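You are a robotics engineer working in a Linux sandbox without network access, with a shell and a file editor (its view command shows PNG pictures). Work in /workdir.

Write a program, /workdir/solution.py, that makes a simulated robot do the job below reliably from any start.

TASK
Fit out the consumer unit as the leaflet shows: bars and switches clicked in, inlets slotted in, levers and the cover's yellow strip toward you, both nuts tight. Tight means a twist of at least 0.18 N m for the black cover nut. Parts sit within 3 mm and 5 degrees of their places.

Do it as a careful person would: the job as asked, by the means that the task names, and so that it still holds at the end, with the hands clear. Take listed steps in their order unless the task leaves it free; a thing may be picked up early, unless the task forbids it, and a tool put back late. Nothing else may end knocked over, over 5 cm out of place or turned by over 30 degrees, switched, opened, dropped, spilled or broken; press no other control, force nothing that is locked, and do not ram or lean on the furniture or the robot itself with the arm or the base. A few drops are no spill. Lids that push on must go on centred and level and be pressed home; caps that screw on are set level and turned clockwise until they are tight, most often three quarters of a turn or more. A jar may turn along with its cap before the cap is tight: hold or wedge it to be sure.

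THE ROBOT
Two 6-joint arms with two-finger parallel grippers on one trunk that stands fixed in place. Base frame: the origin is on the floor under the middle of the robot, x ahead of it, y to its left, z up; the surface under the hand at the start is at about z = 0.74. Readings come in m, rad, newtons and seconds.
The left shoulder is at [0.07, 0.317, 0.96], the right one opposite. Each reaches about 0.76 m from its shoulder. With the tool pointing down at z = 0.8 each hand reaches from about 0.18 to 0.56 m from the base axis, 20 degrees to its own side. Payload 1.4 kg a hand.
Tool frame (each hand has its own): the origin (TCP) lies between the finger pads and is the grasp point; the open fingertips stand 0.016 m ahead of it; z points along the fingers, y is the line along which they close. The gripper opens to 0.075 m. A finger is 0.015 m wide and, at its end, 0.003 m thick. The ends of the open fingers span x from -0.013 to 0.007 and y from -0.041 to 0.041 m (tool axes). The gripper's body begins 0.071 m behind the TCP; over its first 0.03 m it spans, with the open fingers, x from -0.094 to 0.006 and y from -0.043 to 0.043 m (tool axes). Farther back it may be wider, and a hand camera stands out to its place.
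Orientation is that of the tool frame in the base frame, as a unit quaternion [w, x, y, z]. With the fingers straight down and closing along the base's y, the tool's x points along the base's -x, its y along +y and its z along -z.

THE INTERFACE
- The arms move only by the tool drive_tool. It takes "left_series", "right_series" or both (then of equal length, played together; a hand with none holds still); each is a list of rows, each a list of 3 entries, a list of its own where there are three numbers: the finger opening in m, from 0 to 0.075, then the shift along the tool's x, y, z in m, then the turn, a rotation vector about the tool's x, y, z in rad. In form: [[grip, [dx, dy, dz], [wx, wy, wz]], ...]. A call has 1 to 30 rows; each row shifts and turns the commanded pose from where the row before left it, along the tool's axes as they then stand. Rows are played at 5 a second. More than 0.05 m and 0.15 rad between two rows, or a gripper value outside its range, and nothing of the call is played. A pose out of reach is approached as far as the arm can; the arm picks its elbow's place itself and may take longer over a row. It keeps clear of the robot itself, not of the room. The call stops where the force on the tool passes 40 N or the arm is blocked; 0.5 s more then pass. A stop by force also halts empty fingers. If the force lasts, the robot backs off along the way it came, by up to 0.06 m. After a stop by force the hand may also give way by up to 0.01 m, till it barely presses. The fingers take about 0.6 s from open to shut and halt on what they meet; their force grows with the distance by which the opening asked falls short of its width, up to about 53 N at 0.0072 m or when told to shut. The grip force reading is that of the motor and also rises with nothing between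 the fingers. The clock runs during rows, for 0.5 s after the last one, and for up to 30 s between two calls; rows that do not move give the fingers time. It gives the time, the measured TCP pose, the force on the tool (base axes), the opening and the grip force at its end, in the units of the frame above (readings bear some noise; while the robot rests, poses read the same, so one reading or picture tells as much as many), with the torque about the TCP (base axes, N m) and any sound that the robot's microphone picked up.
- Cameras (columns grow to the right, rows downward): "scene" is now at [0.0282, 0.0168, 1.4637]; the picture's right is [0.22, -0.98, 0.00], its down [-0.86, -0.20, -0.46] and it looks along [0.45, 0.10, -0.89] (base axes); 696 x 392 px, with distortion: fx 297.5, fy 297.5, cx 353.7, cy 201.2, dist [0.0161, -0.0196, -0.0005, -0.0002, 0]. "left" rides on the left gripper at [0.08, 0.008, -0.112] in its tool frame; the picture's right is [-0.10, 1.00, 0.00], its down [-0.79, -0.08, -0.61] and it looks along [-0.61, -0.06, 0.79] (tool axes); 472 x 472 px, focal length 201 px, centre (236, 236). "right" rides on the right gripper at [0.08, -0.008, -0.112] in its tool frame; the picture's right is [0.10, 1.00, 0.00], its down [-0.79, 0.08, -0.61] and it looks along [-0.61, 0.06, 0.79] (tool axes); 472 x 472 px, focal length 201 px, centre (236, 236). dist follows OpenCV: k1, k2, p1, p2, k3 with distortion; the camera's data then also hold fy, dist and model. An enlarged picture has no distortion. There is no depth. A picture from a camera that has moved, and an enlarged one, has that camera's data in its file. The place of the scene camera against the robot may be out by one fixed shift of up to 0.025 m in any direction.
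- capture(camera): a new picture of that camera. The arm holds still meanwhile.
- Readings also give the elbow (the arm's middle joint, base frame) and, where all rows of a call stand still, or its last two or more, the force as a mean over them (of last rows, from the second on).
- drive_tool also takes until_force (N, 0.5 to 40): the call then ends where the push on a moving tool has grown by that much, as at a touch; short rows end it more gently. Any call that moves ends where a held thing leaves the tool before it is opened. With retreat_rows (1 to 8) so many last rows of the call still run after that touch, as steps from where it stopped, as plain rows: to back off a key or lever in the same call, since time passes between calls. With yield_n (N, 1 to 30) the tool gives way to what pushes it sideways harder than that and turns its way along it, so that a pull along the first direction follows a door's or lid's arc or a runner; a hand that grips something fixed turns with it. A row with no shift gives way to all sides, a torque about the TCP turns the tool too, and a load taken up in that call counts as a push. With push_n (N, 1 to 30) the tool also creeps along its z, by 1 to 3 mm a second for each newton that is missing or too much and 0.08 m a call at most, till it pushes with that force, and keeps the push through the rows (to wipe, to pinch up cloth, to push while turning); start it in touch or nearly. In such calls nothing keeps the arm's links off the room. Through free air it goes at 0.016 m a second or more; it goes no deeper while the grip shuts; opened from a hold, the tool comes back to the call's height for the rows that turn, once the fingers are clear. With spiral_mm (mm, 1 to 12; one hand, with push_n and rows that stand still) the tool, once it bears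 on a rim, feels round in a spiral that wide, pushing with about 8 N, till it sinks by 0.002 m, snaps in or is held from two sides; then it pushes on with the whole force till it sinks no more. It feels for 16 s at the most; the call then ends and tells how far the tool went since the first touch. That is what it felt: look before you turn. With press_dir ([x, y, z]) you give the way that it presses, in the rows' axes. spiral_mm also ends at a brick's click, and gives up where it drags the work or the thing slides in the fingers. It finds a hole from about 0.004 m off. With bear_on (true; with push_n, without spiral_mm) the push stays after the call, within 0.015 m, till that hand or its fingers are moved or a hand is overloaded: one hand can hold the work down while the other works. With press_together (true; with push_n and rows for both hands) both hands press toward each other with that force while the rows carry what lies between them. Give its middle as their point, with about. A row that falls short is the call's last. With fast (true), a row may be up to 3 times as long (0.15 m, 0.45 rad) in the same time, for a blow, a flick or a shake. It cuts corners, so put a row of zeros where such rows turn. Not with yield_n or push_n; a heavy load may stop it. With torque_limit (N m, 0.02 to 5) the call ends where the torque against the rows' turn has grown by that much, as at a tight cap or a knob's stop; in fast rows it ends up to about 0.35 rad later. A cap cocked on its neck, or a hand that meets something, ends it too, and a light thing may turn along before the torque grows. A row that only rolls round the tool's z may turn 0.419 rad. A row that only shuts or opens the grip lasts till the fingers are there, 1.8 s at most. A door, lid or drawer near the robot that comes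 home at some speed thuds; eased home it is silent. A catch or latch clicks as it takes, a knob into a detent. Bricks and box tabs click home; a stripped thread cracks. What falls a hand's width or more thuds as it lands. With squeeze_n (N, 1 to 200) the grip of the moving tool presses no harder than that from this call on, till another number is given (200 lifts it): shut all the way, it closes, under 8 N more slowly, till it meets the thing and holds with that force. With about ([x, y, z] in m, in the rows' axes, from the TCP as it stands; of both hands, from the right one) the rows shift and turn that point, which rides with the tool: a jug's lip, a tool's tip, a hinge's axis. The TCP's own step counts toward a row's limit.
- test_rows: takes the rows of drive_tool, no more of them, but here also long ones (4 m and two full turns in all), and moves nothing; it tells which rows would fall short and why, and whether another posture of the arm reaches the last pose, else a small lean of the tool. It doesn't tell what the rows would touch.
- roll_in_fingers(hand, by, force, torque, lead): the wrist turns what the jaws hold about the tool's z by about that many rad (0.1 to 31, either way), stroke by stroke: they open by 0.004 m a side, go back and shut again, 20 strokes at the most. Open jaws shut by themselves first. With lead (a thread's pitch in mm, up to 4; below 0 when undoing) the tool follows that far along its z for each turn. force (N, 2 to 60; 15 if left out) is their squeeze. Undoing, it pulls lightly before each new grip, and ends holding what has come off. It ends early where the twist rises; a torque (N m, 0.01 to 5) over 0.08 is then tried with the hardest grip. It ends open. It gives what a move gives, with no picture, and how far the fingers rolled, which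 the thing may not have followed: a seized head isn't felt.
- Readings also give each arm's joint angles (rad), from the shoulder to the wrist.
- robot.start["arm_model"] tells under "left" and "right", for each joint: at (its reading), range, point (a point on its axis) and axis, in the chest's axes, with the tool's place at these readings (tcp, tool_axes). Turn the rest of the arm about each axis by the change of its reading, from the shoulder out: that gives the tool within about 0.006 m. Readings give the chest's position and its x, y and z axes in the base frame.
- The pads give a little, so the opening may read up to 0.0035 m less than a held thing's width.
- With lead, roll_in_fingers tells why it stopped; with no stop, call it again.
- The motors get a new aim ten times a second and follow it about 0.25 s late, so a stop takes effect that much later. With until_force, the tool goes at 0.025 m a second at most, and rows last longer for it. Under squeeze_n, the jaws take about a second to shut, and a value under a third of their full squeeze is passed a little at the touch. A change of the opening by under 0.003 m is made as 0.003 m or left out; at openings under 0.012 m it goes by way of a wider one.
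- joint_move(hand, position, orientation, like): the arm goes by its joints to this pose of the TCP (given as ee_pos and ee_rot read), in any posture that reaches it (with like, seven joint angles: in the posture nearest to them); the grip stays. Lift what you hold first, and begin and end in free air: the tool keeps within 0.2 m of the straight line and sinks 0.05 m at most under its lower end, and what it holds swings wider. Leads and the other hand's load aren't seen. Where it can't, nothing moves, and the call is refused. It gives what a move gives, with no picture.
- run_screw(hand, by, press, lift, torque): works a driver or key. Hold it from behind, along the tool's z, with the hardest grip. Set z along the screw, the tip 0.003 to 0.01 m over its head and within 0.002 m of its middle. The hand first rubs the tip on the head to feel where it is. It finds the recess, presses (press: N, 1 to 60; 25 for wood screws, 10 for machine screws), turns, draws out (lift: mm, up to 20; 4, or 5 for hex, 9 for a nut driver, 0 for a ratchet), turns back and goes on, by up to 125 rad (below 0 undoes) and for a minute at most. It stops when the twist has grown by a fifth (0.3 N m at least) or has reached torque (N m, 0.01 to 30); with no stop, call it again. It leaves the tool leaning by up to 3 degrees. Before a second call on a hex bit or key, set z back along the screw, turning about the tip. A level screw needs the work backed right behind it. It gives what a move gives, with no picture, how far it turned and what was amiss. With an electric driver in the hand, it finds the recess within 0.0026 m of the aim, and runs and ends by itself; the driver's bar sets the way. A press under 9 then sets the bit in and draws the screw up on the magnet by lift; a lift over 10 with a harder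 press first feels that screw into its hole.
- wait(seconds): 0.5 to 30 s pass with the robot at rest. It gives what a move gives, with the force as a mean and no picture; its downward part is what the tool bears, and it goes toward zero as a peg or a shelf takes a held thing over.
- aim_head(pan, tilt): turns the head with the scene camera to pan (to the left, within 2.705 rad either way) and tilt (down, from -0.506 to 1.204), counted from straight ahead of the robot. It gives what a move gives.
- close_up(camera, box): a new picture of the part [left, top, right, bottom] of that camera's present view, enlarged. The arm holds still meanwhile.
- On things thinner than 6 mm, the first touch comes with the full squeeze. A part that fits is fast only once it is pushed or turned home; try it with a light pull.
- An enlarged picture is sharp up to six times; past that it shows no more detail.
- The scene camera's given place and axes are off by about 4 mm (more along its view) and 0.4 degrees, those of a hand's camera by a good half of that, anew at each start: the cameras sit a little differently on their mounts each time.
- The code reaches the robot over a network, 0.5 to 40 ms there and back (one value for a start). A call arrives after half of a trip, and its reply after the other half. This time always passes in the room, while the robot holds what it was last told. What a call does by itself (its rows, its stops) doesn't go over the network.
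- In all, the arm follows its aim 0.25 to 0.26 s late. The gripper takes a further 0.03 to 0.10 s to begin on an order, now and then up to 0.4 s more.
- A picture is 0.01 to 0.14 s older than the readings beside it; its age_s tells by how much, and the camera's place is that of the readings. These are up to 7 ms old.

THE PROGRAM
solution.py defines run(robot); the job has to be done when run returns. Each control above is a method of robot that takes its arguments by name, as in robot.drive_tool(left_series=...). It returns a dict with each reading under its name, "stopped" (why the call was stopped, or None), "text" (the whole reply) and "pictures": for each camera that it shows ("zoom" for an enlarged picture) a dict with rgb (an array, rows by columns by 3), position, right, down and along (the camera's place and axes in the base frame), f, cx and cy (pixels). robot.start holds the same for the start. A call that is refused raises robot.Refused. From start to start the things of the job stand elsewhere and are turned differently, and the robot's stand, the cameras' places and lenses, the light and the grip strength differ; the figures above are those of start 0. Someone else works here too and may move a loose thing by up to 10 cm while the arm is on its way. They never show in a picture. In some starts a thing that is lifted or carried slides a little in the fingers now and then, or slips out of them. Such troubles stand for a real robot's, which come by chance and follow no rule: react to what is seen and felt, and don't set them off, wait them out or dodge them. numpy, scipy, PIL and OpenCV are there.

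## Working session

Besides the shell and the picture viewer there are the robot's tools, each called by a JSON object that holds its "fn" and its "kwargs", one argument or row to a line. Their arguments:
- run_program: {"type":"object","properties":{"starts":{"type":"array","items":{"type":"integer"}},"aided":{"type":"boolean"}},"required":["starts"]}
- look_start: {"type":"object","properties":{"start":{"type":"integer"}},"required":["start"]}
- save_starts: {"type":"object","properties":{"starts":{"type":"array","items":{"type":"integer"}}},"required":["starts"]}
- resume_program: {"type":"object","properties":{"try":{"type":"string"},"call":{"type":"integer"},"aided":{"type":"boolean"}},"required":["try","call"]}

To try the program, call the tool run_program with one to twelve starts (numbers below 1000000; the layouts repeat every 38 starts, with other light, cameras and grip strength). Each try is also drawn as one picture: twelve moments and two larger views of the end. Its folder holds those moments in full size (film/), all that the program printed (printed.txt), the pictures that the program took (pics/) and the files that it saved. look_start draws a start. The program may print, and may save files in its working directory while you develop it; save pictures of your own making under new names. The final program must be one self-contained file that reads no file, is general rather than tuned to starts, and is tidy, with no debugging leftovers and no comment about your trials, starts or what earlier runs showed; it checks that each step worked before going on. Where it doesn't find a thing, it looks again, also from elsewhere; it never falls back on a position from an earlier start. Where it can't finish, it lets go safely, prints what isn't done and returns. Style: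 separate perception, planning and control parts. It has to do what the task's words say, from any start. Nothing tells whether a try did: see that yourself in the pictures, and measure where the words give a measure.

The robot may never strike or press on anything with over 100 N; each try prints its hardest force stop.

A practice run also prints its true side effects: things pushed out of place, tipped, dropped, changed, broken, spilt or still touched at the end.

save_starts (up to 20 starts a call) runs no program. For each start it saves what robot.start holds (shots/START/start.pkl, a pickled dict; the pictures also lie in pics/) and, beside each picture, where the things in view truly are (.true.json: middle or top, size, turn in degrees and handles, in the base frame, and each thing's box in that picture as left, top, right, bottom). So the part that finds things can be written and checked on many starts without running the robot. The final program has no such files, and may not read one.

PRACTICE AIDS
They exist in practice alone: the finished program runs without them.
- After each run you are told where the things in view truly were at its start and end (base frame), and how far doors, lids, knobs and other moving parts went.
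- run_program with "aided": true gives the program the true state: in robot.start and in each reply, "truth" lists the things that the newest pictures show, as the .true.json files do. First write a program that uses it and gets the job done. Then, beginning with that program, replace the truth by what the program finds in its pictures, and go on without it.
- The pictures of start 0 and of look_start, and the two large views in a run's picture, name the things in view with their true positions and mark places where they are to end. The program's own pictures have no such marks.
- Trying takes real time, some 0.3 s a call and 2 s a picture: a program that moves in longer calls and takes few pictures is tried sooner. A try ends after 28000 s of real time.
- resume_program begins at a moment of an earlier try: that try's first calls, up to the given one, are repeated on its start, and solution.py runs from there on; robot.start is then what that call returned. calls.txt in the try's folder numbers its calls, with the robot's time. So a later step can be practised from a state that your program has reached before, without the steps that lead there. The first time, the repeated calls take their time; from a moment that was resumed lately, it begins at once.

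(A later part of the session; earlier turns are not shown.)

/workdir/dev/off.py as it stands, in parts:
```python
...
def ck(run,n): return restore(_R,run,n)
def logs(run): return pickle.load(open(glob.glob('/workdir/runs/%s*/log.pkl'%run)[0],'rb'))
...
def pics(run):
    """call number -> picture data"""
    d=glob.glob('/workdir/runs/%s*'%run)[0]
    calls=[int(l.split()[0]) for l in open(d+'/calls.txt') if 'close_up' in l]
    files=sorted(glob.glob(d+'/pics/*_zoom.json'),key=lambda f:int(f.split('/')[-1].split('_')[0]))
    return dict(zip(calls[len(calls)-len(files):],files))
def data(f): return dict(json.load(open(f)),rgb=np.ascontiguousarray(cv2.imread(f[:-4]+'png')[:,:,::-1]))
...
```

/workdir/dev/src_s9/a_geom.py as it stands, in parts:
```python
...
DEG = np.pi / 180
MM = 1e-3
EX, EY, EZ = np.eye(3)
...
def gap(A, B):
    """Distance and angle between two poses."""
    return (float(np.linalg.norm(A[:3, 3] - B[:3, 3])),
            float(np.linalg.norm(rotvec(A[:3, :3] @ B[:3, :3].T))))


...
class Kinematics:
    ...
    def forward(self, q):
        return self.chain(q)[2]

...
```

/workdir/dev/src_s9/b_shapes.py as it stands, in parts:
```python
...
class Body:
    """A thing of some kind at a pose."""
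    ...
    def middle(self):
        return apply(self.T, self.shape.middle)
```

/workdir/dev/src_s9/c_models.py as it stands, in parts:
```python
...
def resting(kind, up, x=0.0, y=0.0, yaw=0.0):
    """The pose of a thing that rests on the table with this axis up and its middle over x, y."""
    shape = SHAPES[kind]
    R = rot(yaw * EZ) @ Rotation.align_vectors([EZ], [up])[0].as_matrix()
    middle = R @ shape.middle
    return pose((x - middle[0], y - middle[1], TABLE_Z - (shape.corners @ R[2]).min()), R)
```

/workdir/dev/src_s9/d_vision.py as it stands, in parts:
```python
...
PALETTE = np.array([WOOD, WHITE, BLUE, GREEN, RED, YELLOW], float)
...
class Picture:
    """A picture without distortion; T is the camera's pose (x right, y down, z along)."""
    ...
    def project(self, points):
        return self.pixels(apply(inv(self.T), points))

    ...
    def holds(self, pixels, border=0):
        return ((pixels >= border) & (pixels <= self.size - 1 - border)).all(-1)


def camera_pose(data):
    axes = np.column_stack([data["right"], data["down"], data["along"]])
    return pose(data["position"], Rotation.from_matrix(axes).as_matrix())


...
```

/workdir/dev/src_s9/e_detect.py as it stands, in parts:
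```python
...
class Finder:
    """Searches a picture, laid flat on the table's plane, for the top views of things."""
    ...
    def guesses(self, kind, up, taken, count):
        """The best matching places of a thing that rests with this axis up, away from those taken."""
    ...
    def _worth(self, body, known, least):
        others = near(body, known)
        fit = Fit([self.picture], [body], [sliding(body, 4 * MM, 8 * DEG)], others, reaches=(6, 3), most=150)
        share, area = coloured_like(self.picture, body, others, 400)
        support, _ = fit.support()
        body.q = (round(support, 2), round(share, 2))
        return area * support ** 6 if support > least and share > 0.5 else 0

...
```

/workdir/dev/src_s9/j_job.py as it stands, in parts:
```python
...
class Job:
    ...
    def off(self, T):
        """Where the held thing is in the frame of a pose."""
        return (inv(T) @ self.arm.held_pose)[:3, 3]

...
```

View /tmp/m.png

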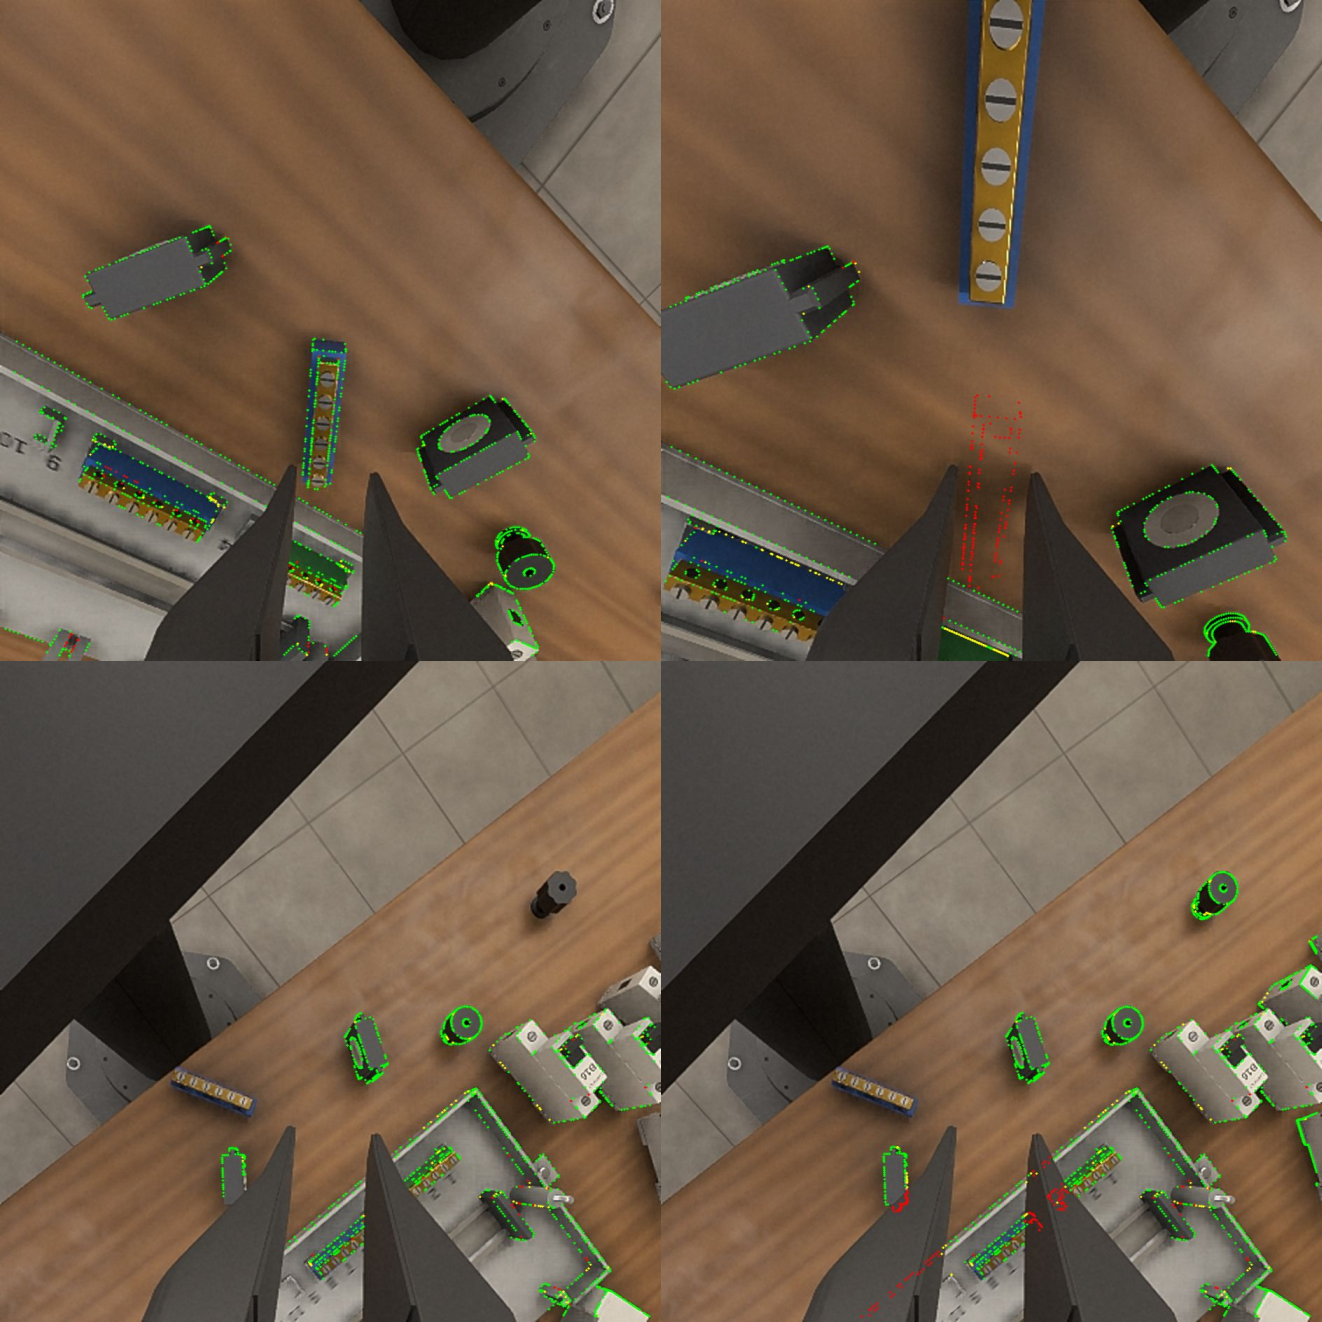

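```bash
cd /workdir/dev; cat src/e_detect.py
```

```text
# ======================================================================================
# Perception: finding things on the table
# ======================================================================================

USUAL_UPS = {"main switch": (EZ, EX, -EX), "leakage switch": (EZ, EX, -EX),
             "earth bar": (EZ, EY), "neutral bar": (EZ, EY), "leaflet": (rot(25 * DEG * EX) @ EZ,)}
FALLEN_UPS = {"main switch": (EY, -EY), "leakage switch": (EY, -EY), "breaker": (EX, -EX, EY, -EY),
              "earth bar": (EX,), "neutral bar": (EX,), "inlet": (EY,), "nut": (-EZ, unit((0, 1, 0.31)))}


def stitched(tiles):
    """One picture's data from enlarged parts of the same view."""
    f = np.mean([t["f"] for t in tiles])
    low = np.min([-np.array([t["cx"], t["cy"]]) / t["f"] for t in tiles], 0)
    high = np.max([(np.array(t["rgb"].shape[1::-1]) - (t["cx"], t["cy"])) / t["f"] for t in tiles], 0)
    (width, height), (cx, cy) = ((high - low) * f).astype(int), -low * f
    rgb = np.zeros((height, width, 3), np.uint8)
    for t in tiles:
        k = f / t["f"]
        warp = np.array([[k, 0, cx - 0.5 - k * (t["cx"] + 1.5)], [0, k, cy - 0.5 - k * (t["cy"] + 1.5)]])
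        padded = cv2.copyMakeBorder(t["rgb"], 2, 2, 2, 2, cv2.BORDER_REPLICATE)
        cv2.warpAffine(padded, warp, (width, height), rgb, cv2.INTER_LINEAR, cv2.BORDER_TRANSPARENT)
    return dict(tiles[0], rgb=rgb, f=f, cx=cx, cy=cy)


def coloured_like(picture, body, others, count=900):
    """How well a body's colours match the picture: the share, and a weighted area (cm2)."""
    pixels, step = picture.grid(apply(body.T, body.shape.corners), count)
    scenery = Scenery(picture, [body] + list(others))
    solid, depth, _ = scenery.cast(pixels)
    mine = (scenery.body[solid] == 0) & ~scenery.metal[solid]
    due, seen = classify(scenery.colour)[solid[mine]], picture.classes_at(pixels[mine])
    plain = np.isin(due, (LIGHT, DARK))
    match = np.where(due == seen, 1, 0.4 * (plain & np.isin(seen, (LIGHT, DARK))))
    area = (100 * step * depth[mine] / picture.f) ** 2
    return match.sum() / (len(match) + 1), float((area * np.where(plain, 2 * match - 1, 4 * match - 1)).sum())


def interfere(a, b):
    """Whether two bodies would take up the same room."""
    for one, other in ((a, b), (b, a)):
        core = one.shape.middle + 0.7 * (one.shape.points[:60] - one.shape.middle)
        heights = other.shape.planes[..., :3] @ apply(inv(other.T) @ one.T, core).T - other.shape.planes[..., 3:]
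        if (heights < 0).all(1).any(0).mean() > 0.15:
            return True
    return False


def near(body, others, margin=0.02):
    return [other for other in others if other is not body
            and np.linalg.norm(other.middle - body.middle) < other.shape.radius + body.shape.radius + margin]


def refit(picture, body, others, starts, freedom, turn_price=0):
    """Fits a body anew from several starting poses, leaves it at the best one and gives its support."""
    before, best, most = body.T, body.T, 0
    for body.T in starts:
        support = Fit([picture], [body], [freedom()], others, (20, 10, 5, 3), 200).support()[0]
        support -= turn_price * max(gap(body.T, before)[1] - 3 * DEG, 0)
        if support > most + 0.02:
            best, most = body.T, support
        if most > 0.8:
            break
    body.T = best
    return most


def refit_resting(picture, body, others):
    steps = sorted(itertools.product((0, -1, 1, -2, 2), repeat=2), key=np.linalg.norm)
    starts = [shifted(body.T, (7 * MM * x, 7 * MM * y, 0)) for x, y in steps]
    return refit(picture, body, others, starts, lambda: sliding(body, 6 * MM, 10 * DEG))


def refit_held(picture, body, others, tool):
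    """Fits a thing that may have slid between the pads or, less likely, swung there."""
    steps = sorted(itertools.product((0, -1, 1, -2), (0, -1, 1, -2, 2)), key=np.linalg.norm)
    pad, axes = apply(tool, PAD), tool[:3, :3]
    starts = [raised(turned(body.T, 12 * DEG * swing * axes[:, 1], pad), 6 * MM * rise) for rise, swing in steps]
    shift, turn = np.array([3, 1, 3]) * MM, np.array([1.5, 6, 1.5]) * DEG
    return refit(picture, body, others, starts, lambda: Freedom([body], pad, shift, turn, axes), turn_price=0.8)


def refit_tumbled(picture, body, others):
    """Fits a thing that may lean on others, from ever more distant starting poses."""
    random = np.random.default_rng(0)
    starts = [shifted(turned(body.T, random.normal(0, 0.25 * s, 3), body.middle), random.normal((0, 0, 0.008 * s), 0.008 * s))
              for s in np.linspace(0, 1, 40)]
    return refit(picture, body, others, starts, lambda: Freedom([body], body.middle, 4 * MM, 10 * DEG))


def read_lever(picture, body, others):
    """Settles the side of a switch's lever and notes how red it is; the outline tells neither."""
    kinds = WIDE_SWITCHES if body.kind in WIDE_SWITCHES else [body.kind]
    poses = [body.T, body.T @ pose(rotation=rot(np.pi * EZ))]
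    match = np.array([[coloured_like(picture, Body(kind, T), others, 5000)[1] for T in poses] for kind in kinds])
    body.T = poses[int(match[:, 1].max() > match[:, 0].max() + 0.03)]
    body.redness += match[0].max() - match[-1].max()


def sort_wide_switches(bodies):
    """Makes the reddest of the wide switches the main one."""
    wide = sorted((body for body in bodies if body.kind in WIDE_SWITCHES), key=lambda body: -body.redness)
    for body, kind in zip(wide, sorted((body.kind for body in wide), key=WIDE_SWITCHES.index)):
        body.kind = kind


class Finder:
    """Searches a picture, laid flat on the table's plane, for the top views of things."""
    CELL = 1.25 * MM
    DIRECTIONS = 8

    def __init__(self, picture, low=(0.05, -0.9), high=(1.25, 0.9)):
        self.picture, self.low = picture, np.array(low)
        x, y = np.mgrid[low[0]:high[0]:self.CELL, low[1]:high[1]:self.CELL]
        pixels = picture.project(np.dstack([x, y, np.full_like(x, TABLE_Z)])).astype(np.float32)
        self.seen = picture.holds(pixels)
        self.classes = cv2.remap(picture.classes, pixels, None, cv2.INTER_NEAREST, borderValue=DARK)
        self.table = self._table_outline()
        self.on_table = cv2.fillConvexPoly(np.zeros_like(self.classes), self.table, 1)
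        flat = cv2.GaussianBlur(np.log(sample(picture.image, pixels) + 12) @ CONTRAST.T.astype(np.float32), (0, 0), 0.6)
        dx, dy = (cv2.Sobel(flat, -1, *order, scale=0.25) for order in ((0, 1), (1, 0)))
        twice, strength = (dx + 1j * dy) ** 2 @ np.ones(3, np.complex64), (dx * dx + dy * dy).sum(2)
        self.direction = self._direction(np.angle(twice) / 2)
        self.edge = (strength > 0.06 ** 2) & (cv2.dilate(self.classes, np.ones((3, 3))) != WOODEN)

    def _direction(self, angle):
        return np.round(angle / np.pi * self.DIRECTIONS).astype(int) % self.DIRECTIONS

    def _table_outline(self):
        wood = cv2.morphologyEx((self.classes == WOODEN).astype(np.uint8), cv2.MORPH_OPEN, np.ones((7, 7)))
        pieces = cv2.findContours(wood, cv2.RETR_EXTERNAL, cv2.CHAIN_APPROX_SIMPLE)[0]
        return cv2.convexHull(max(pieces, key=cv2.contourArea, default=np.zeros((1, 1, 2), np.int32)))

    @functools.cache
    def _marks(self, stride):
        """For each cell, bits for its colour class and for the directions of the edges near it."""
        marks = np.left_shift(1 << self.DIRECTIONS, self.classes.astype(np.uint16))
        disc = cv2.getStructuringElement(cv2.MORPH_ELLIPSE, (stride + 1 | 1,) * 2)
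        for d in range(self.DIRECTIONS):
            marks |= cv2.dilate((self.edge & (self.direction == d)).astype(np.uint8), disc) << d
        return (marks * self.on_table).ravel()

    @staticmethod
    @functools.cache
    def _top_view(kind, up):
        """Points on a resting thing with their colour bits, and points on its edges with their normals' angles."""
        body = Body(kind, resting(kind, up))
        view = {"rgb": np.zeros((400, 400, 3)), "f": 3 * 180 / body.shape.radius, "cx": 200, "cy": 200}
        above = Picture(view, None, pose((0, 0, TABLE_Z + 3), np.diag([1, -1, -1])))
        pixels, _ = above.grid(apply(body.T, body.shape.corners), 400)
        scenery = Scenery(above, [body])
        solid, depth, _ = scenery.cast(pixels)
        hits = np.random.default_rng(0).permutation(np.flatnonzero((solid >= 0) & (depth > 2.9)))[:40]
        faces = apply(above.T, above.rays(pixels[hits]) * depth[hits, None])
        bits = 1 << Finder.DIRECTIONS + classify(scenery.colour[solid[hits]]).astype(int)
        bits |= scenery.metal[solid[hits]] << Finder.DIRECTIONS + WOODEN
        faces[::4] = faces[::4] * (0.9, 0.9, 0) + (0, 0, TABLE_Z + 5 * MM)
        bits[::4] = 0xFE << Finder.DIRECTIONS
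        outline = Outline(above, [body], most=600)
        outline.keep(outline.local[:, 2] > 2.9)
        beside = np.vstack([outline.pixels + side * 12 * outline.across for side in SIDES])
        bare = np.random.default_rng(0).permutation(np.flatnonzero(scenery.cast(beside)[0] < 0))[:24]
        around = apply(above.T, above.rays(beside[bare]) * np.tile(outline.local[:, 2], 2)[bare, None])
        faces, bits = np.vstack([faces, around]), np.r_[bits, [1 << Finder.DIRECTIONS + WOODEN] * len(bare)]
        edges, along = apply(body.T, outline.points[:60]), outline.directions[:60] @ body.T[:3, :3].T
        return faces, bits.astype(np.uint16), edges, np.arctan2(along[:, 1], along[:, 0]) + np.pi / 2

    def guesses(self, kind, up, taken, count):
        """The best matching places of a thing that rests with this axis up, away from those taken."""
        faces, bits, edges, normals = self._top_view(kind, tuple(up))
        radius, eye = SHAPES[kind].radius, self.picture.T[:3, 3]
        stride = 7 if radius > 0.1 else 3 if radius > 0.05 else 2
        marks = self._marks(stride)
        room = cv2.erode(self.on_table, np.ones((9, 9)))
        room &= cv2.dilate((self.seen & (self.classes != WOODEN)).astype(np.uint8), np.ones((stride ** 2,) * 2))
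        for body in taken:
            corners = apply(body.T, body.shape.corners)
            behind = self.picture.on_level(self.picture.project(corners), np.minimum(corners[..., 2:], TABLE_Z + 0.03))
            for hidden in (behind[..., 1::-1] - self.low[::-1]) / self.CELL:
                cv2.fillConvexPoly(room, cv2.convexHull(np.clip(hidden, -3000, 3000).astype(np.int32)), 0)
        places = self.low + np.argwhere(room[::stride, ::stride]) * stride * self.CELL

        def cells(xy):
            return (np.round(xy / self.CELL) @ (self.classes.shape[1], 1)).astype(np.int32)

        points = np.vstack([faces, edges])
        spread = ((eye[2] - TABLE_Z) / np.maximum(eye[2] - points[:, 2], 0.02))[:, None]
        starts = cells(spread[:, None] * (places - eye[:2]))
        found = [np.zeros((0, 4))]
        for yaw in np.arange(0, 2 * np.pi, 1.2 * stride * self.CELL / radius):
            offsets = cells(spread * (points @ rot(yaw * EZ).T)[:, :2] + eye[:2] - self.low)[:, None]
            due = np.r_[bits, 1 << self._direction(normals + yaw - 0.12) | 1 << self._direction(normals + yaw + 0.12)]
            due = due.astype(np.uint16)[:, None]
            likely = np.flatnonzero((marks.take(starts[:10] + offsets[:10], mode="clip") & due[:10] > 0).sum(0) >= 5)
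            hits = marks.take(starts[:, likely] + offsets, mode="clip") & due > 0
            score = (hits[:len(faces)].mean(0) + hits[len(faces):].mean(0)) / 2
            found.append(np.column_stack([score, places[likely], np.full(len(likely), yaw)])[score > 0.4])
        found, best = np.vstack(found), []
        while len(found) and len(best) < count:
            _, x, y, yaw = found[found[:, 0].argmax()]
            best.append(Body(kind, resting(kind, up, x, y, yaw)))
            found = found[np.hypot(found[:, 1] - x, found[:, 2] - y) > 0.4 * radius]
        return best

    def find(self, kinds, known, thorough=False):
        """Bodies of the listed kinds, as far as the picture shows them beside those known."""
        wanted, found, options = list(kinds), [], []
        for kind in dict.fromkeys(wanted):
            for up in USUAL_UPS.get(kind, (EZ,)) + FALLEN_UPS.get(kind, ()) * thorough:
                options += self.guesses(kind, up, known, wanted.count(kind) + 3)
        options += [other for body in options * thorough for other in self._beside(body, 5 * MM)]
        worth = {body: self._worth(body, known, 0.45) for body in options}
        while worth and max(worth.values()) > 0:
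            guess = max(worth, key=worth.get)
            del worth[guess]
            body = self.polished(guess, known + found) if guess.kind in wanted else None
            if body and not any(interfere(body, other) for other in near(body, known + found)):
                wanted.remove(body.kind)
                found.append(body)
                for other in near(body, worth):
                    worth[other] = 0 if interfere(body, other) else self._worth(other, known + found, 0.45)
        for body in found:
            if body.kind in SWITCHES:
                read_lever(self.picture, body, near(body, known + found))
        return found + self.find(wanted, known + found, thorough) if found and wanted else found

    @staticmethod
    def _beside(body, distance):
        return [Body(body.kind, shifted(body.T, side * distance * axis)) for axis in body.T[:3, :3].T if abs(axis[2]) < 0.1 for side in SIDES]

    def polished(self, guess, known):
        """The best fit near a guess; rows of holes and screws also fit one step further on."""
        options = [guess] + self._beside(guess, 8 * MM)
        worth = [self._worth(body, known, 0.62) for body in options]
        return options[np.argmax(worth)] if max(worth) > 0 else None

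    def _worth(self, body, known, least):
        others = near(body, known)
        fit = Fit([self.picture], [body], [sliding(body, 4 * MM, 8 * DEG)], others, reaches=(6, 3), most=150)
        share, area = coloured_like(self.picture, body, others, 400)
        support, _ = fit.support()
        body.q = (round(support, 2), round(share, 2))
        return area * support ** 6 if support > least and share > 0.5 else 0

    def find_large(self, kind, known):
        """The one large thing of this kind, in a picture whose camera may be higher or lower than given."""
        options = []
        for guess in self.guesses(kind, USUAL_UPS.get(kind, (EZ,))[0], known, 3):
            for body in (guess, Body(kind, turned(guess.T, np.pi * EZ))):
                trial = copy.copy(self.picture)
                freedoms = [sliding(body, 0.01, 3 * DEG), Freedom([trial], body.middle, (0, 0, 0.015), 0, trial.T[:3, :3])]
                options.append((Fit([trial], [body], freedoms, known, (14, 7, 3), 120).support()[0], body))
        support, body = max(options, key=lambda option: option[0], default=(0, None))
        return [body] if support > 0.3 else []


def find_trunk(picture):
    """The robot's own plate in the frame of a scene picture, by its front and side edges."""
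    high, steps = SHAPES["trunk"].corners[0].max(0), np.arange(-32, 33) * MM

    def edge(points, outward):
        colours = np.log(sample(picture.image, picture.project(points[:, None] + steps[:, None] * outward)) + 12)
        change = np.minimum(np.linalg.norm(colours[:, 2:] - colours[:, :-2], axis=2), 0.3).mean(0)
        return steps[1:][np.argmax(change > 0.75 * change.max())]

    x = edge(np.linspace(high * (1, -0.9, 1), high * (1, 0.9, 1), 200), EX)
    y = edge(high + np.outer(x - np.linspace(0.003, 0.02, 20), EX), EY)
    return Body("trunk", pose((x, y, 0)))


def survey(picture, kinds):
    """The table's outline, the things on it and the trunk; sets the camera's height and tilt right on the way."""
    def settle(bodies, spread, reaches):
        camera = Freedom([picture], picture.T[:3, 3], (0, 0, 0.015), (0.3 * DEG, 0.3 * DEG, 0))
        Fit([picture], bodies, [camera] + [sliding(body, spread, 2 * DEG) for body in bodies], (), reaches, 150)

    finder, bodies = Finder(picture), []
    for kind in ("leaflet", "unit", "cover"):
        bodies += finder.find_large(kind, bodies)
    if bodies:
        settle(bodies, 0.02, (16, 8, 4))
        finder = Finder(picture)
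        bodies = [finder.polished(body, []) or body for body in bodies]
        bodies += finder.find([kind for kind in kinds if kind != "cover"], bodies)
        sort_wide_switches(bodies)
        settle(bodies, 0.01, (3, 3))
    return finder.low + finder.table[:, 0, ::-1] * finder.CELL, bodies, find_trunk(picture)
```

```bash
cd /workdir/dev; cat src/d_vision.py; cat off.py why.py; ls ../runs/040_start74/ ../runs/040_start74/ck; ls ../runs/040_start74/pics | head -5; ls ../runs/040_start74/pics | wc -l; df -h /workdir | tail -1
```

```text
# ======================================================================================
# Perception: fitting the models' edges to pictures
# ======================================================================================

# Brightness and two colour differences, from relative changes of red, green and blue.
CONTRAST = np.array([[0.33, 0.34, 0.33], [1.6, -1.6, 0], [0, 1.4, -1.4]])

PALETTE = np.array([WOOD, WHITE, BLUE, GREEN, RED, YELLOW], float)
WOODEN, LIGHT, DARK = 0, 1, len(PALETTE)


def classify(colours):
    """The palette entry with the nearest hue; DARK for dark shades of white."""
    hue = np.log(colours + 12) @ CONTRAST[1:].T
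    nearest = np.linalg.norm(hue[:, None] - np.log(PALETTE + 12) @ CONTRAST[1:].T, axis=2).argmin(1)
    return np.where((nearest == LIGHT) & (colours.mean(1) < 100), DARK, nearest).astype(np.uint8)


def colour_table(rgb):
    """The class of every colour for the camera that took this picture of the wooden table."""
    colours = rgb[::3, ::3].reshape(-1, 3).astype(float)
    _, reddish, yellowish = (np.log(colours + 12) @ CONTRAST.T).T
    wooden = (reddish > 0.3) & (yellowish > 0.25) & (reddish + yellowish > 0.75)
    for _ in range(3):
        gain = WOOD / np.median(colours[wooden], 0)
        wooden = classify(colours * gain) == WOODEN
    return classify((4 * np.indices((64, 64, 64)).reshape(3, -1).T + 1.5) * gain).reshape(64, 64, 64)


class Picture:
    """A picture without distortion; T is the camera's pose (x right, y down, z along)."""

    def __init__(self, data, table, T=None):
        self.rgb, self.table = data["rgb"], table
        self.f = float(data["f"])
        self.centre = np.array([data["cx"], data["cy"]]) - 0.5
        self.size = np.array(self.rgb.shape[1::-1])
        self.T = camera_pose(data) if T is None else T

    def image(self):
        return self.rgb.astype(np.float32)

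    def classes(self):
        return self.table[tuple(np.moveaxis(cv2.medianBlur(self.rgb, 3) // 4, 2, 0))]

    def classes_at(self, pixels):
        cells = np.clip(np.round(pixels), 0, self.size - 1).astype(int)
        return self.classes[cells[..., 1], cells[..., 0]]

    def grid(self, points, count):
        """About so many pixels, evenly spread over the part of the picture that holds these points."""
        pixels = np.clip(self.project(points).reshape(-1, 2), 0, self.size - 1)
        low, high = pixels.min(0), pixels.max(0) + 1
        step = np.sqrt(np.prod(high - low) / count)
        return np.mgrid[low[0]:high[0]:step, low[1]:high[1]:step].reshape(2, -1).T, step

    def pixels(self, local):
        return local[..., :2] / np.maximum(local[..., 2:], 1e-3) * self.f + self.centre

    def project(self, points):
        return self.pixels(apply(inv(self.T), points))

    def rays(self, pixels):
        flat = (np.asarray(pixels, float) - self.centre) / self.f
        return np.concatenate([flat, np.ones_like(flat[..., :1])], -1)

    def on_level(self, pixels, z):
        rays = self.rays(pixels) @ self.T[:3, :3].T
        return self.T[:3, 3] + rays * ((z - self.T[2, 3]) / rays[..., 2:])

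    def holds(self, pixels, border=0):
        return ((pixels >= border) & (pixels <= self.size - 1 - border)).all(-1)


def camera_pose(data):
    axes = np.column_stack([data["right"], data["down"], data["along"]])
    return pose(data["position"], Rotation.from_matrix(axes).as_matrix())


def sample(image, pixels):
    """The image read at an array (rows, columns, 2) of places."""
    places = np.ascontiguousarray(pixels, np.float32)
    return cv2.remap(image, places, None, cv2.INTER_LINEAR, borderMode=cv2.BORDER_REPLICATE)


class Scenery:
    """The solids of some bodies as one camera sees them, ready for ray casting."""

    def __init__(self, picture, bodies):
        self.picture = picture
        planes, corners = [], []
        for body in bodies:
            T = inv(picture.T) @ body.T
            normals = body.shape.planes[..., :3] @ T[:3, :3].T
            planes.append(np.dstack([normals, body.shape.planes[..., 3] + normals @ T[:3, 3]]))
            corners.append(apply(T, body.shape.corners))
        counts = [len(p) for p in planes]
        self.first = np.cumsum([0] + counts)
        self.body = np.r_[np.repeat(np.arange(len(bodies)), counts), -1]
        self.colour = np.vstack([b.shape.colour for b in bodies] + [WOOD])
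        self.metal = (self.colour[:, None] == (BRASS, STEEL)).all(2).any(1)  # metal may look like wood
        self.sharp = np.concatenate([b.shape.sharp for b in bodies] + [[True]])
        self.planes = np.concatenate(planes).astype(np.float32)
        corners = np.concatenate(corners)
        pixels = picture.pixels(corners)
        self.low, self.high = pixels.min(1), pixels.max(1)
        self.in_view = np.flatnonzero((corners[..., 2].max(1) > 0) & (self.high > 0).all(1)
                                      & (self.low < picture.size).all(1))

    def cast(self, pixels):
        """For each pixel: the solid seen there (-1 for the table), its depth, its shaded colour."""
        low, high = self.low[self.in_view], self.high[self.in_view]
        u, v = pixels[:, :1], pixels[:, 1:]
        ray, near = np.nonzero((u >= low[:, 0]) & (u <= high[:, 0]) & (v >= low[:, 1]) & (v <= high[:, 1]))
        near = self.in_view[near]
        planes = self.planes[near]
        slope = (planes[..., :3] @ self.picture.rays(pixels).astype(np.float32)[ray, :, None])[..., 0]
        reach = planes[..., 3] / np.where(np.abs(slope) < 1e-9, 1e-9, slope)
        entries = np.where(slope < 0, reach, -np.inf)
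        face, entry = entries.argmax(1), entries.max(1)
        hits = np.flatnonzero((entry > 0) & (entry <= np.where(slope >= 0, reach, np.inf).min(1)))
        hits = hits[np.argsort(-entry[hits])]
        solid, depth, upward = np.full(len(pixels), -1), np.full(len(pixels), np.inf), np.ones(len(pixels))
        solid[ray[hits]], depth[ray[hits]] = near[hits], entry[hits]
        upward[ray[hits]] = planes[hits, face[hits], :3] @ self.picture.T[2, :3]
        return solid, depth, self.colour[solid] * (0.66 + 0.34 * upward)[:, None]


class Outline:
    """Points on the visible edges of some bodies, with the change of colour due across each."""
    STEP = 1.6  # pixels to either side at which the colours are compared

    def __init__(self, picture, bodies, others=(), most=250):
        self.picture, self.bodies = picture, bodies
        scenery = Scenery(picture, list(bodies) + list(others))
        chosen = [self._facing(body, most) for body in bodies]
        self.body = np.repeat(np.arange(len(bodies)), [len(c) for c in chosen])
        self.index = np.concatenate(chosen)
        self.points = np.concatenate([b.shape.points[c] for b, c in zip(bodies, chosen)])
        self.directions = np.concatenate([b.shape.directions[c] for b, c in zip(bodies, chosen)])
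        own = np.concatenate([b.shape.owner[c] for b, c in zip(bodies, chosen)]) + scenery.first[self.body]
        self.update()
        sides = np.concatenate([self.pixels - self.STEP * self.across, self.pixels + self.STEP * self.across])
        solid, depth, colour = (a.reshape((2, -1) + a.shape[1:]) for a in scenery.cast(sides))
        hidden = (solid != own) & (depth < self.local[:, 2] * (1 - 6 / picture.f) - 0.5 * MM)
        self.change = np.log((colour[1] + 12) / (colour[0] + 12)) @ CONTRAST.T
        self.keep((solid == own).any(0) & ~hidden.any(0) & scenery.sharp[solid].all(0)
                  & (np.linalg.norm(self.change, axis=1) > 0.15))

    def _facing(self, body, most):
        shape, T = body.shape, inv(self.picture.T) @ body.T
        inside = np.flatnonzero(self.picture.holds(self.picture.pixels(apply(T, shape.points)), 3))
        toward = inv(T)[:3, 3] - shape.points[inside]
        front = (shape.normals[inside] * toward[:, None]).sum(-1) > 0
        seen = np.where(shape.smooth[inside], front[:, 0] != front[:, 1], front.any(1))
        return inside[seen][:most * (4 if shape.radius > 0.1 else 1)]

    def keep(self, mask):
        for name in ("body", "index", "points", "directions", "change"):
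            setattr(self, name, getattr(self, name)[mask])
        self.update()

    def update(self):
        """Follows the present poses of the bodies and of the camera."""
        T = np.array([inv(self.picture.T) @ b.T for b in self.bodies])[self.body]
        self.local = (T[:, :3, :3] @ self.points[..., None])[..., 0] + T[:, :3, 3]
        along = (T[:, :3, :3] @ self.directions[..., None])[..., 0]
        self.pixels = self.picture.pixels(self.local)
        flat = unit(along[:, :2] * self.local[:, 2:] - self.local[:, :2] * along[:, 2:])
        self.across = flat[:, ::-1] * [1, -1]

    def leverage(self):
        """The points, and how many pixels each moves across its edge for a shift in space."""
        depth = np.maximum(self.local[:, 2:], 1e-3)
        toward = -(self.across * self.local[:, :2]).sum(1, keepdims=True) / depth
        rate = np.hstack([self.across, toward]) * self.picture.f / depth
        return apply(self.picture.T, self.local), rate @ self.picture.T[:3, :3].T

    def search(self, reach):
        """How far across each edge the picture shows it, and how clearly (0 to 1)."""
        if not len(self.pixels):
            return np.zeros(0), np.zeros(0)
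        steps = np.arange(-reach - 2, reach + 3.0)
        line = self.pixels[:, None] + steps[:, None] * self.across[:, None]
        along = (self.across[:, ::-1] * [1, -1])[:, None]
        profile = sum(sample(self.picture.image, line + k * along) for k in (-1.5, 0, 1.5)) / 3
        weights = (unit(self.change) @ CONTRAST) / (profile.mean(1) + 12)
        value = (profile * weights[:, None]).sum(-1)
        response = value[:, 2:] - value[:, :-2]
        left, middle, right = response[:, :-2], response[:, 1:-1], response[:, 2:]
        due = 0.03 + 0.2 * np.linalg.norm(self.change, axis=1, keepdims=True)
        clear = np.where((middle >= left) & (middle > right), np.tanh(np.maximum(middle, 0) / due) ** 2, 0)
        best = (clear * np.exp(-0.5 * (steps[2:-2] / reach) ** 2)).argmax(1)
        rows = np.arange(len(best))
        a, b, c = left[rows, best], middle[rows, best], right[rows, best]
        fine = np.clip(0.5 * (c - a) / np.maximum(2 * b - a - c, 1e-6), -0.5, 0.5)
        return steps[2:-2][best] + fine, clear[rows, best]


class Freedom:
    """A rigid motion that some bodies or cameras may share, with its spread beforehand."""

    def __init__(self, members, pivot, shift=0, turn=0, axes=np.eye(3), basis=None):
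        self.members, self.pivot = list(members), np.array(pivot, float)
        spread = np.r_[np.broadcast_to(shift, 3), np.broadcast_to(turn, 3)]
        self.basis = (np.kron(np.eye(2), axes) * spread)[:, spread > 0] if basis is None else basis
        self.used = np.zeros(self.basis.shape[1])

    def move(self, amount):
        self.used = self.used + amount
        twist = self.basis @ amount
        step = shifted(turned(np.eye(4), twist[3:], self.pivot), twist[:3])
        self.pivot = self.pivot + twist[:3]
        for member in self.members:
            member.T = step @ member.T

    def share(self, outline):
        """For each point: 1 if it moves against the camera, -1 if the camera does, else 0."""
        moves = np.array([body in self.members for body in outline.bodies], float)
        return moves[outline.body] - (outline.picture in self.members)


def sliding(body, shift, turn):
    """The freedom of a thing that rests on a level surface."""
    return Freedom([body], body.middle, (shift, shift, 0), (0, 0, turn))


def gripped(body, tool, picture):
    """The freedom of a held thing; none along the camera's view, which a picture tells badly."""
    across = unit(np.cross(tool[:3, 1], body.middle - picture.T[:3, 3]))
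    axes = np.column_stack([across, tool[:3, 1], np.cross(across, tool[:3, 1])])
    return Freedom([body], tool[:3, 3], (2 * MM, MM, 0), 2 * DEG, axes)


class Fit:
    """Moves bodies and cameras, within their freedoms, until the edges lie on the pictures'."""
    WEIGHT = 0.25  # neighbouring points on an edge do not tell independent things

    def __init__(self, pictures, bodies, freedoms, others=(), reaches=(10, 5, 3), most=250):
        self.bodies, self.freedoms = list(bodies), freedoms
        for reach in reaches:
            self.outlines = [Outline(p, self.bodies, others, most) for p in pictures]
            for _ in range(2):
                self._step(reach)
        found = [o.search(3) for o in self.outlines]
        offset, clear = (np.concatenate(column) for column in zip(*found))
        self.body = np.concatenate([o.body for o in self.outlines])
        self.agreement = np.minimum(clear / 0.5, 1) * np.exp(-0.5 * (offset / 1.5) ** 2)

    def _step(self, reach):
        rows, offsets, weights = [], [], []
        for outline in self.outlines:
            offset, clear = outline.search(reach)
            points, rate = outline.leverage()
            rows.append(np.hstack([np.hstack([rate, np.cross(points - f.pivot, rate)]) @ f.basis
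                                   * f.share(outline)[:, None] for f in self.freedoms]))
            offsets.append(offset)
            weights.append(clear)
        J, offset, weight = np.vstack(rows), np.concatenate(offsets), np.concatenate(weights)
        used = np.concatenate([f.used for f in self.freedoms])
        amount = np.zeros(len(used))
        for scale in np.geomspace(0.7 * reach, max(0.6, 0.15 * reach), 5):
            w = self.WEIGHT * weight / (1 + ((offset - J @ amount) / scale) ** 2) ** 2 / scale ** 2
            self.information = (J.T * w) @ J + np.eye(len(used))
            amount = np.linalg.solve(self.information, (J.T * w) @ offset - used)
        cuts = np.cumsum([len(f.used) for f in self.freedoms])[:-1]
        for freedom, part in zip(self.freedoms, np.split(amount, cuts)):
            freedom.move(part)
        for outline in self.outlines:
            outline.update()

    def support(self, *bodies):
        """The share of these bodies' visible edge points that the pictures confirm, and their count."""
        mine = np.isin(self.body, [k for k, body in enumerate(self.bodies) if body in bodies or not bodies])
        return float(self.agreement[mine].sum() / (mine.sum() + 3)), int(mine.sum())
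# offline: load all sources + restore checkpoints
import os,sys,glob
os.environ['OMP_NUM_THREADS']=os.environ['OPENBLAS_NUM_THREADS']='1'
os.makedirs('/tmp/off',exist_ok=True); os.chdir('/tmp/off')
exec(compile(''.join(open(f).read() for f in sorted(glob.glob('/workdir/dev/src/*.py'))+['/workdir/dev/devlib.py']),'/workdir/solution.py','exec'))
class _R: start={}; Refused=Exception
def ck(run,n): return restore(_R,run,n)
def logs(run): return pickle.load(open(glob.glob('/workdir/runs/%s*/log.pkl'%run)[0],'rb'))
_F=sys.stdout
import json
def pics(run):
    """call number -> picture data"""
    d=glob.glob('/workdir/runs/%s*'%run)[0]
    calls=[int(l.split()[0]) for l in open(d+'/calls.txt') if 'close_up' in l]
    files=sorted(glob.glob(d+'/pics/*_zoom.json'),key=lambda f:int(f.split('/')[-1].split('_')[0]))
    return dict(zip(calls[len(calls)-len(files):],files))
def data(f): return dict(json.load(open(f)),rgb=np.ascontiguousarray(cv2.imread(f[:-4]+'png')[:,:,::-1]))
def scene(run,job,after):
    P=pics(run); n=next(n for n in P if n>=after and all(n+k in P for k in range(12)) and n+12 not in P)
    return Picture(stitched([data(P[n+k]) for k in range(12)]),job.head.colours,job.head.T)
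# why.py RUN : explain reach options at the last checkpoint
exec(open('/workdir/dev/off.py').read())
run=sys.argv[1]; n=int(sys.argv[2]) if len(sys.argv)>2 else max(int(f[:-4]) for f in os.listdir('/workdir/runs/%s/ck'%run))
job,step=ck(run,n)[:2]; P=job.planner; W=job.world; place=W.unit.T@step.place; g=grasps_of(step.kind)
print(n,step.name,'place',place[:3,3]/MM,'yaw %.0f'%(np.arctan2(W.unit.T[1,0],W.unit.T[0,0])/DEG),[(h,a.model.rough_chain(np.zeros(6))[0][0]/MM) for h,a in job.arms.items()])
for b in W.loose(step.kind):
    S=P._stages(b,place,()); c=P._reach_costs(g,S); role=np.array([s.role for s in S]); c[role=='goal']+=g.mount_cost
    print(' body',b.middle/MM,'yaw %.0f'%(np.arctan2(b.T[1,0],b.T[0,0])/DEG),'spots',[s[:2]/MM for s in P.free_spots(b)])
    for r in ('start','station','goal'):
        before=np.isfinite(c[role==r]).sum((0,2,3))
        for k in np.flatnonzero(role==r):
            o=W.others(b); P._add_clutter(c[k],g,S[k],o,P._prices(o,o if r=='station' else ()))
            if r=='station' and not W.has_room(b,S[k].T): c[k]=np.inf
        print('  ',r,before,np.isfinite(c[role==r]).sum((0,2,3)), sorted({(h,p,t) for _,h,p,t in np.argwhere(np.isfinite(c[role==r])).tolist()})[:0 if r=='station' else 12])
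../runs/040_start74/:
calls.txt
ck
film
film.png
log.pkl
log.txt
pics
printed.txt
solution.py
v

../runs/040_start74/ck:
106.pkl
125.pkl
143.pkl
152.pkl
172.pkl
192.pkl
238.pkl
271.pkl
304.pkl
41.pkl
63.pkl
76.pkl
85.pkl
000_left.json
000_left.png
000_right.json
000_right.png
000_scene.json
308
/dev/vda        252G  9.8G   72G  13% /
```

```bash
cd /workdir/dev; cat > /tmp/a.py <<'E'
exec(open('/workdir/dev/off.py').read())
run='040_start74'; job,step=ck(run,238)[:2]; W=job.world
P=pics(run); L=[l for l in logs(run) if l[0]=='look']
print([n for n in P if 200<n<238])
arm=job.arms['right']
truth=Body('neutral bar',resting('neutral bar',EZ,0.26,-0.05,21*DEG))
for n in [n for n in P if 221<n<238]:
    d=data(P[n])
    # find the look with the nearest camera pose
    C=camera_pose(d)
    l=min((l for l in L if l[1]=='right'),key=lambda l: gap(arm.kinematics.forward(l[2])@arm.mount,C)[0]+0.1*gap(arm.kinematics.forward(l[2])@arm.mount,C)[1])
    pic=Picture(d,arm.colours,l[5]@arm.mount)
    f=Finder(pic,pic.T[:2,3]-0.35,pic.T[:2,3]+0.35)
    print(n,'in view',pic.holds(pic.project(truth.middle)),pic.project(truth.middle))
    for b in f.guesses('neutral bar',EZ,W.bodies,4):
        m=b.middle.copy(); w=f._worth(b,W.bodies,0.45); print('   ',m/MM,b.middle/MM,'%.0f'%(np.arctan2(b.T[1,0],b.T[0,0])/DEG),b.q,w)
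    cv2.imwrite('/tmp/c%d.png'%n,np.hstack([d['rgb'],np.vstack([PALETTE,[0,0,0]]).astype(np.uint8)[pic.classes]])[:,:,::-1])
E
python3 /tmp/a.py
```

```text
[202, 209, 210, 211, 212, 213, 214, 215, 216, 217, 218, 219, 220, 223, 225, 227, 230, 232, 234, 236]
223 in view True [154.5 305.6]
    [259.7 -53.4 753.0] [259.8 -53.1 753.0] 20 (0.81, np.float64(0.04)) 0
    [272.2 -48.4 753.0] [271.2 -48.8 753.0] -160 (0.59, np.float64(0.0)) 0
    [247.2 -58.4 753.0] [246.5 -58.1 753.0] 21 (0.58, np.float64(0.01)) 0
    [437.2  81.6 753.0] [435.9  82.1 753.0] -13 (0.27, np.float64(0.0)) 0
225 in view False [-93.0   0.7]
    [ 575.6 -248.4  753.0] [ 575.6 -248.4  753.0] -143 (0.01, np.float64(0.0)) 0
    [ 550.6 -220.9  753.0] [ 549.7 -220.7  753.0] -99 (0.2, np.float64(0.01)) 0
    [ 403.1 -438.4  753.0] [ 403.1 -438.4  753.0] -0 (0.0, np.float64(0.0)) 0
    [ 418.1 -440.9  753.0] [ 418.1 -440.9  753.0] 0 (0.0, np.float64(0.0)) 0
227 in view True [403.1 291.0]
    [263.4 -59.1 753.0] [261.6 -56.1 753.0] 13 (0.4, np.float64(0.25)) 0
    [275.9 -54.1 753.0] [275.3 -52.3 753.0] 9 (0.29, np.float64(0.18)) 0
    [250.9 -64.1 753.0] [249.7 -62.6 753.0] 32 (0.26, np.float64(0.14)) 0
    [325.9 -86.6 753.0] [326.0 -86.4 753.0] -50 (0.03, np.float64(0.0)) 0
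230 in view False [346.2 636.1]
    [ 392.1 -230.6  753.0] [ 392.1 -231.3  753.0] -178 (0.2, np.float64(0.0)) 0
    [ 549.6 -258.1  753.0] [ 550.7 -258.7  753.0] -119 (0.13, np.float64(0.0)) 0
    [ 507.1 -250.6  753.0] [ 507.8 -251.9  753.0] 167 (0.29, np.float64(0.01)) 0
    [ 394.6 -253.1  753.0] [ 394.1 -253.6  753.0] 149 (0.08, np.float64(0.0)) 0
232 in view False [448.3 563.4]
    [ 295.6 -504.4  753.0] [ 296.3 -504.2  753.0] 170 (0.09, np.float64(0.0)) 0
    [ 465.6 -531.9  753.0] [ 465.6 -532.0  753.0] 170 (0.1, np.float64(0.01)) 0
    [ 373.1 -516.9  753.0] [ 373.0 -516.8  753.0] 171 (0.08, np.float64(0.0)) 0
    [ 450.6 -529.4  753.0] [ 450.6 -529.5  753.0] 170 (0.08, np.float64(0.0)) 0
234 in view False [346.2 636.1]
    [ 557.1 -180.6  753.0] [ 557.6 -179.8  753.0] -36 (0.04, np.float64(0.02)) 0
    [ 547.1 -258.1  753.0] [ 546.8 -257.9  753.0] -117 (0.07, np.float64(0.0)) 0
    [ 552.1 -245.6  753.0] [ 552.4 -245.9  753.0] 52 (0.02, np.float64(0.0)) 0
    [ 514.6 -250.6  753.0] [ 515.4 -250.4  753.0] 168 (0.24, np.float64(0.01)) 0
236 in view True [408.5 292.0]
    [262.4 -54.1 753.0] [260.2 -53.3 753.0] 21 (0.72, np.float64(0.37)) 0
    [249.9 -64.1 753.0] [249.4 -62.8 753.0] 32 (0.33, np.float64(0.15)) 0
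    [274.9 -49.1 753.0] [274.4 -48.4 753.0] -150 (0.37, np.float64(0.25)) 0
    [327.4 -86.6 753.0] [327.2 -86.7 753.0] -56 (0.04, np.float64(0.0)) 0
```

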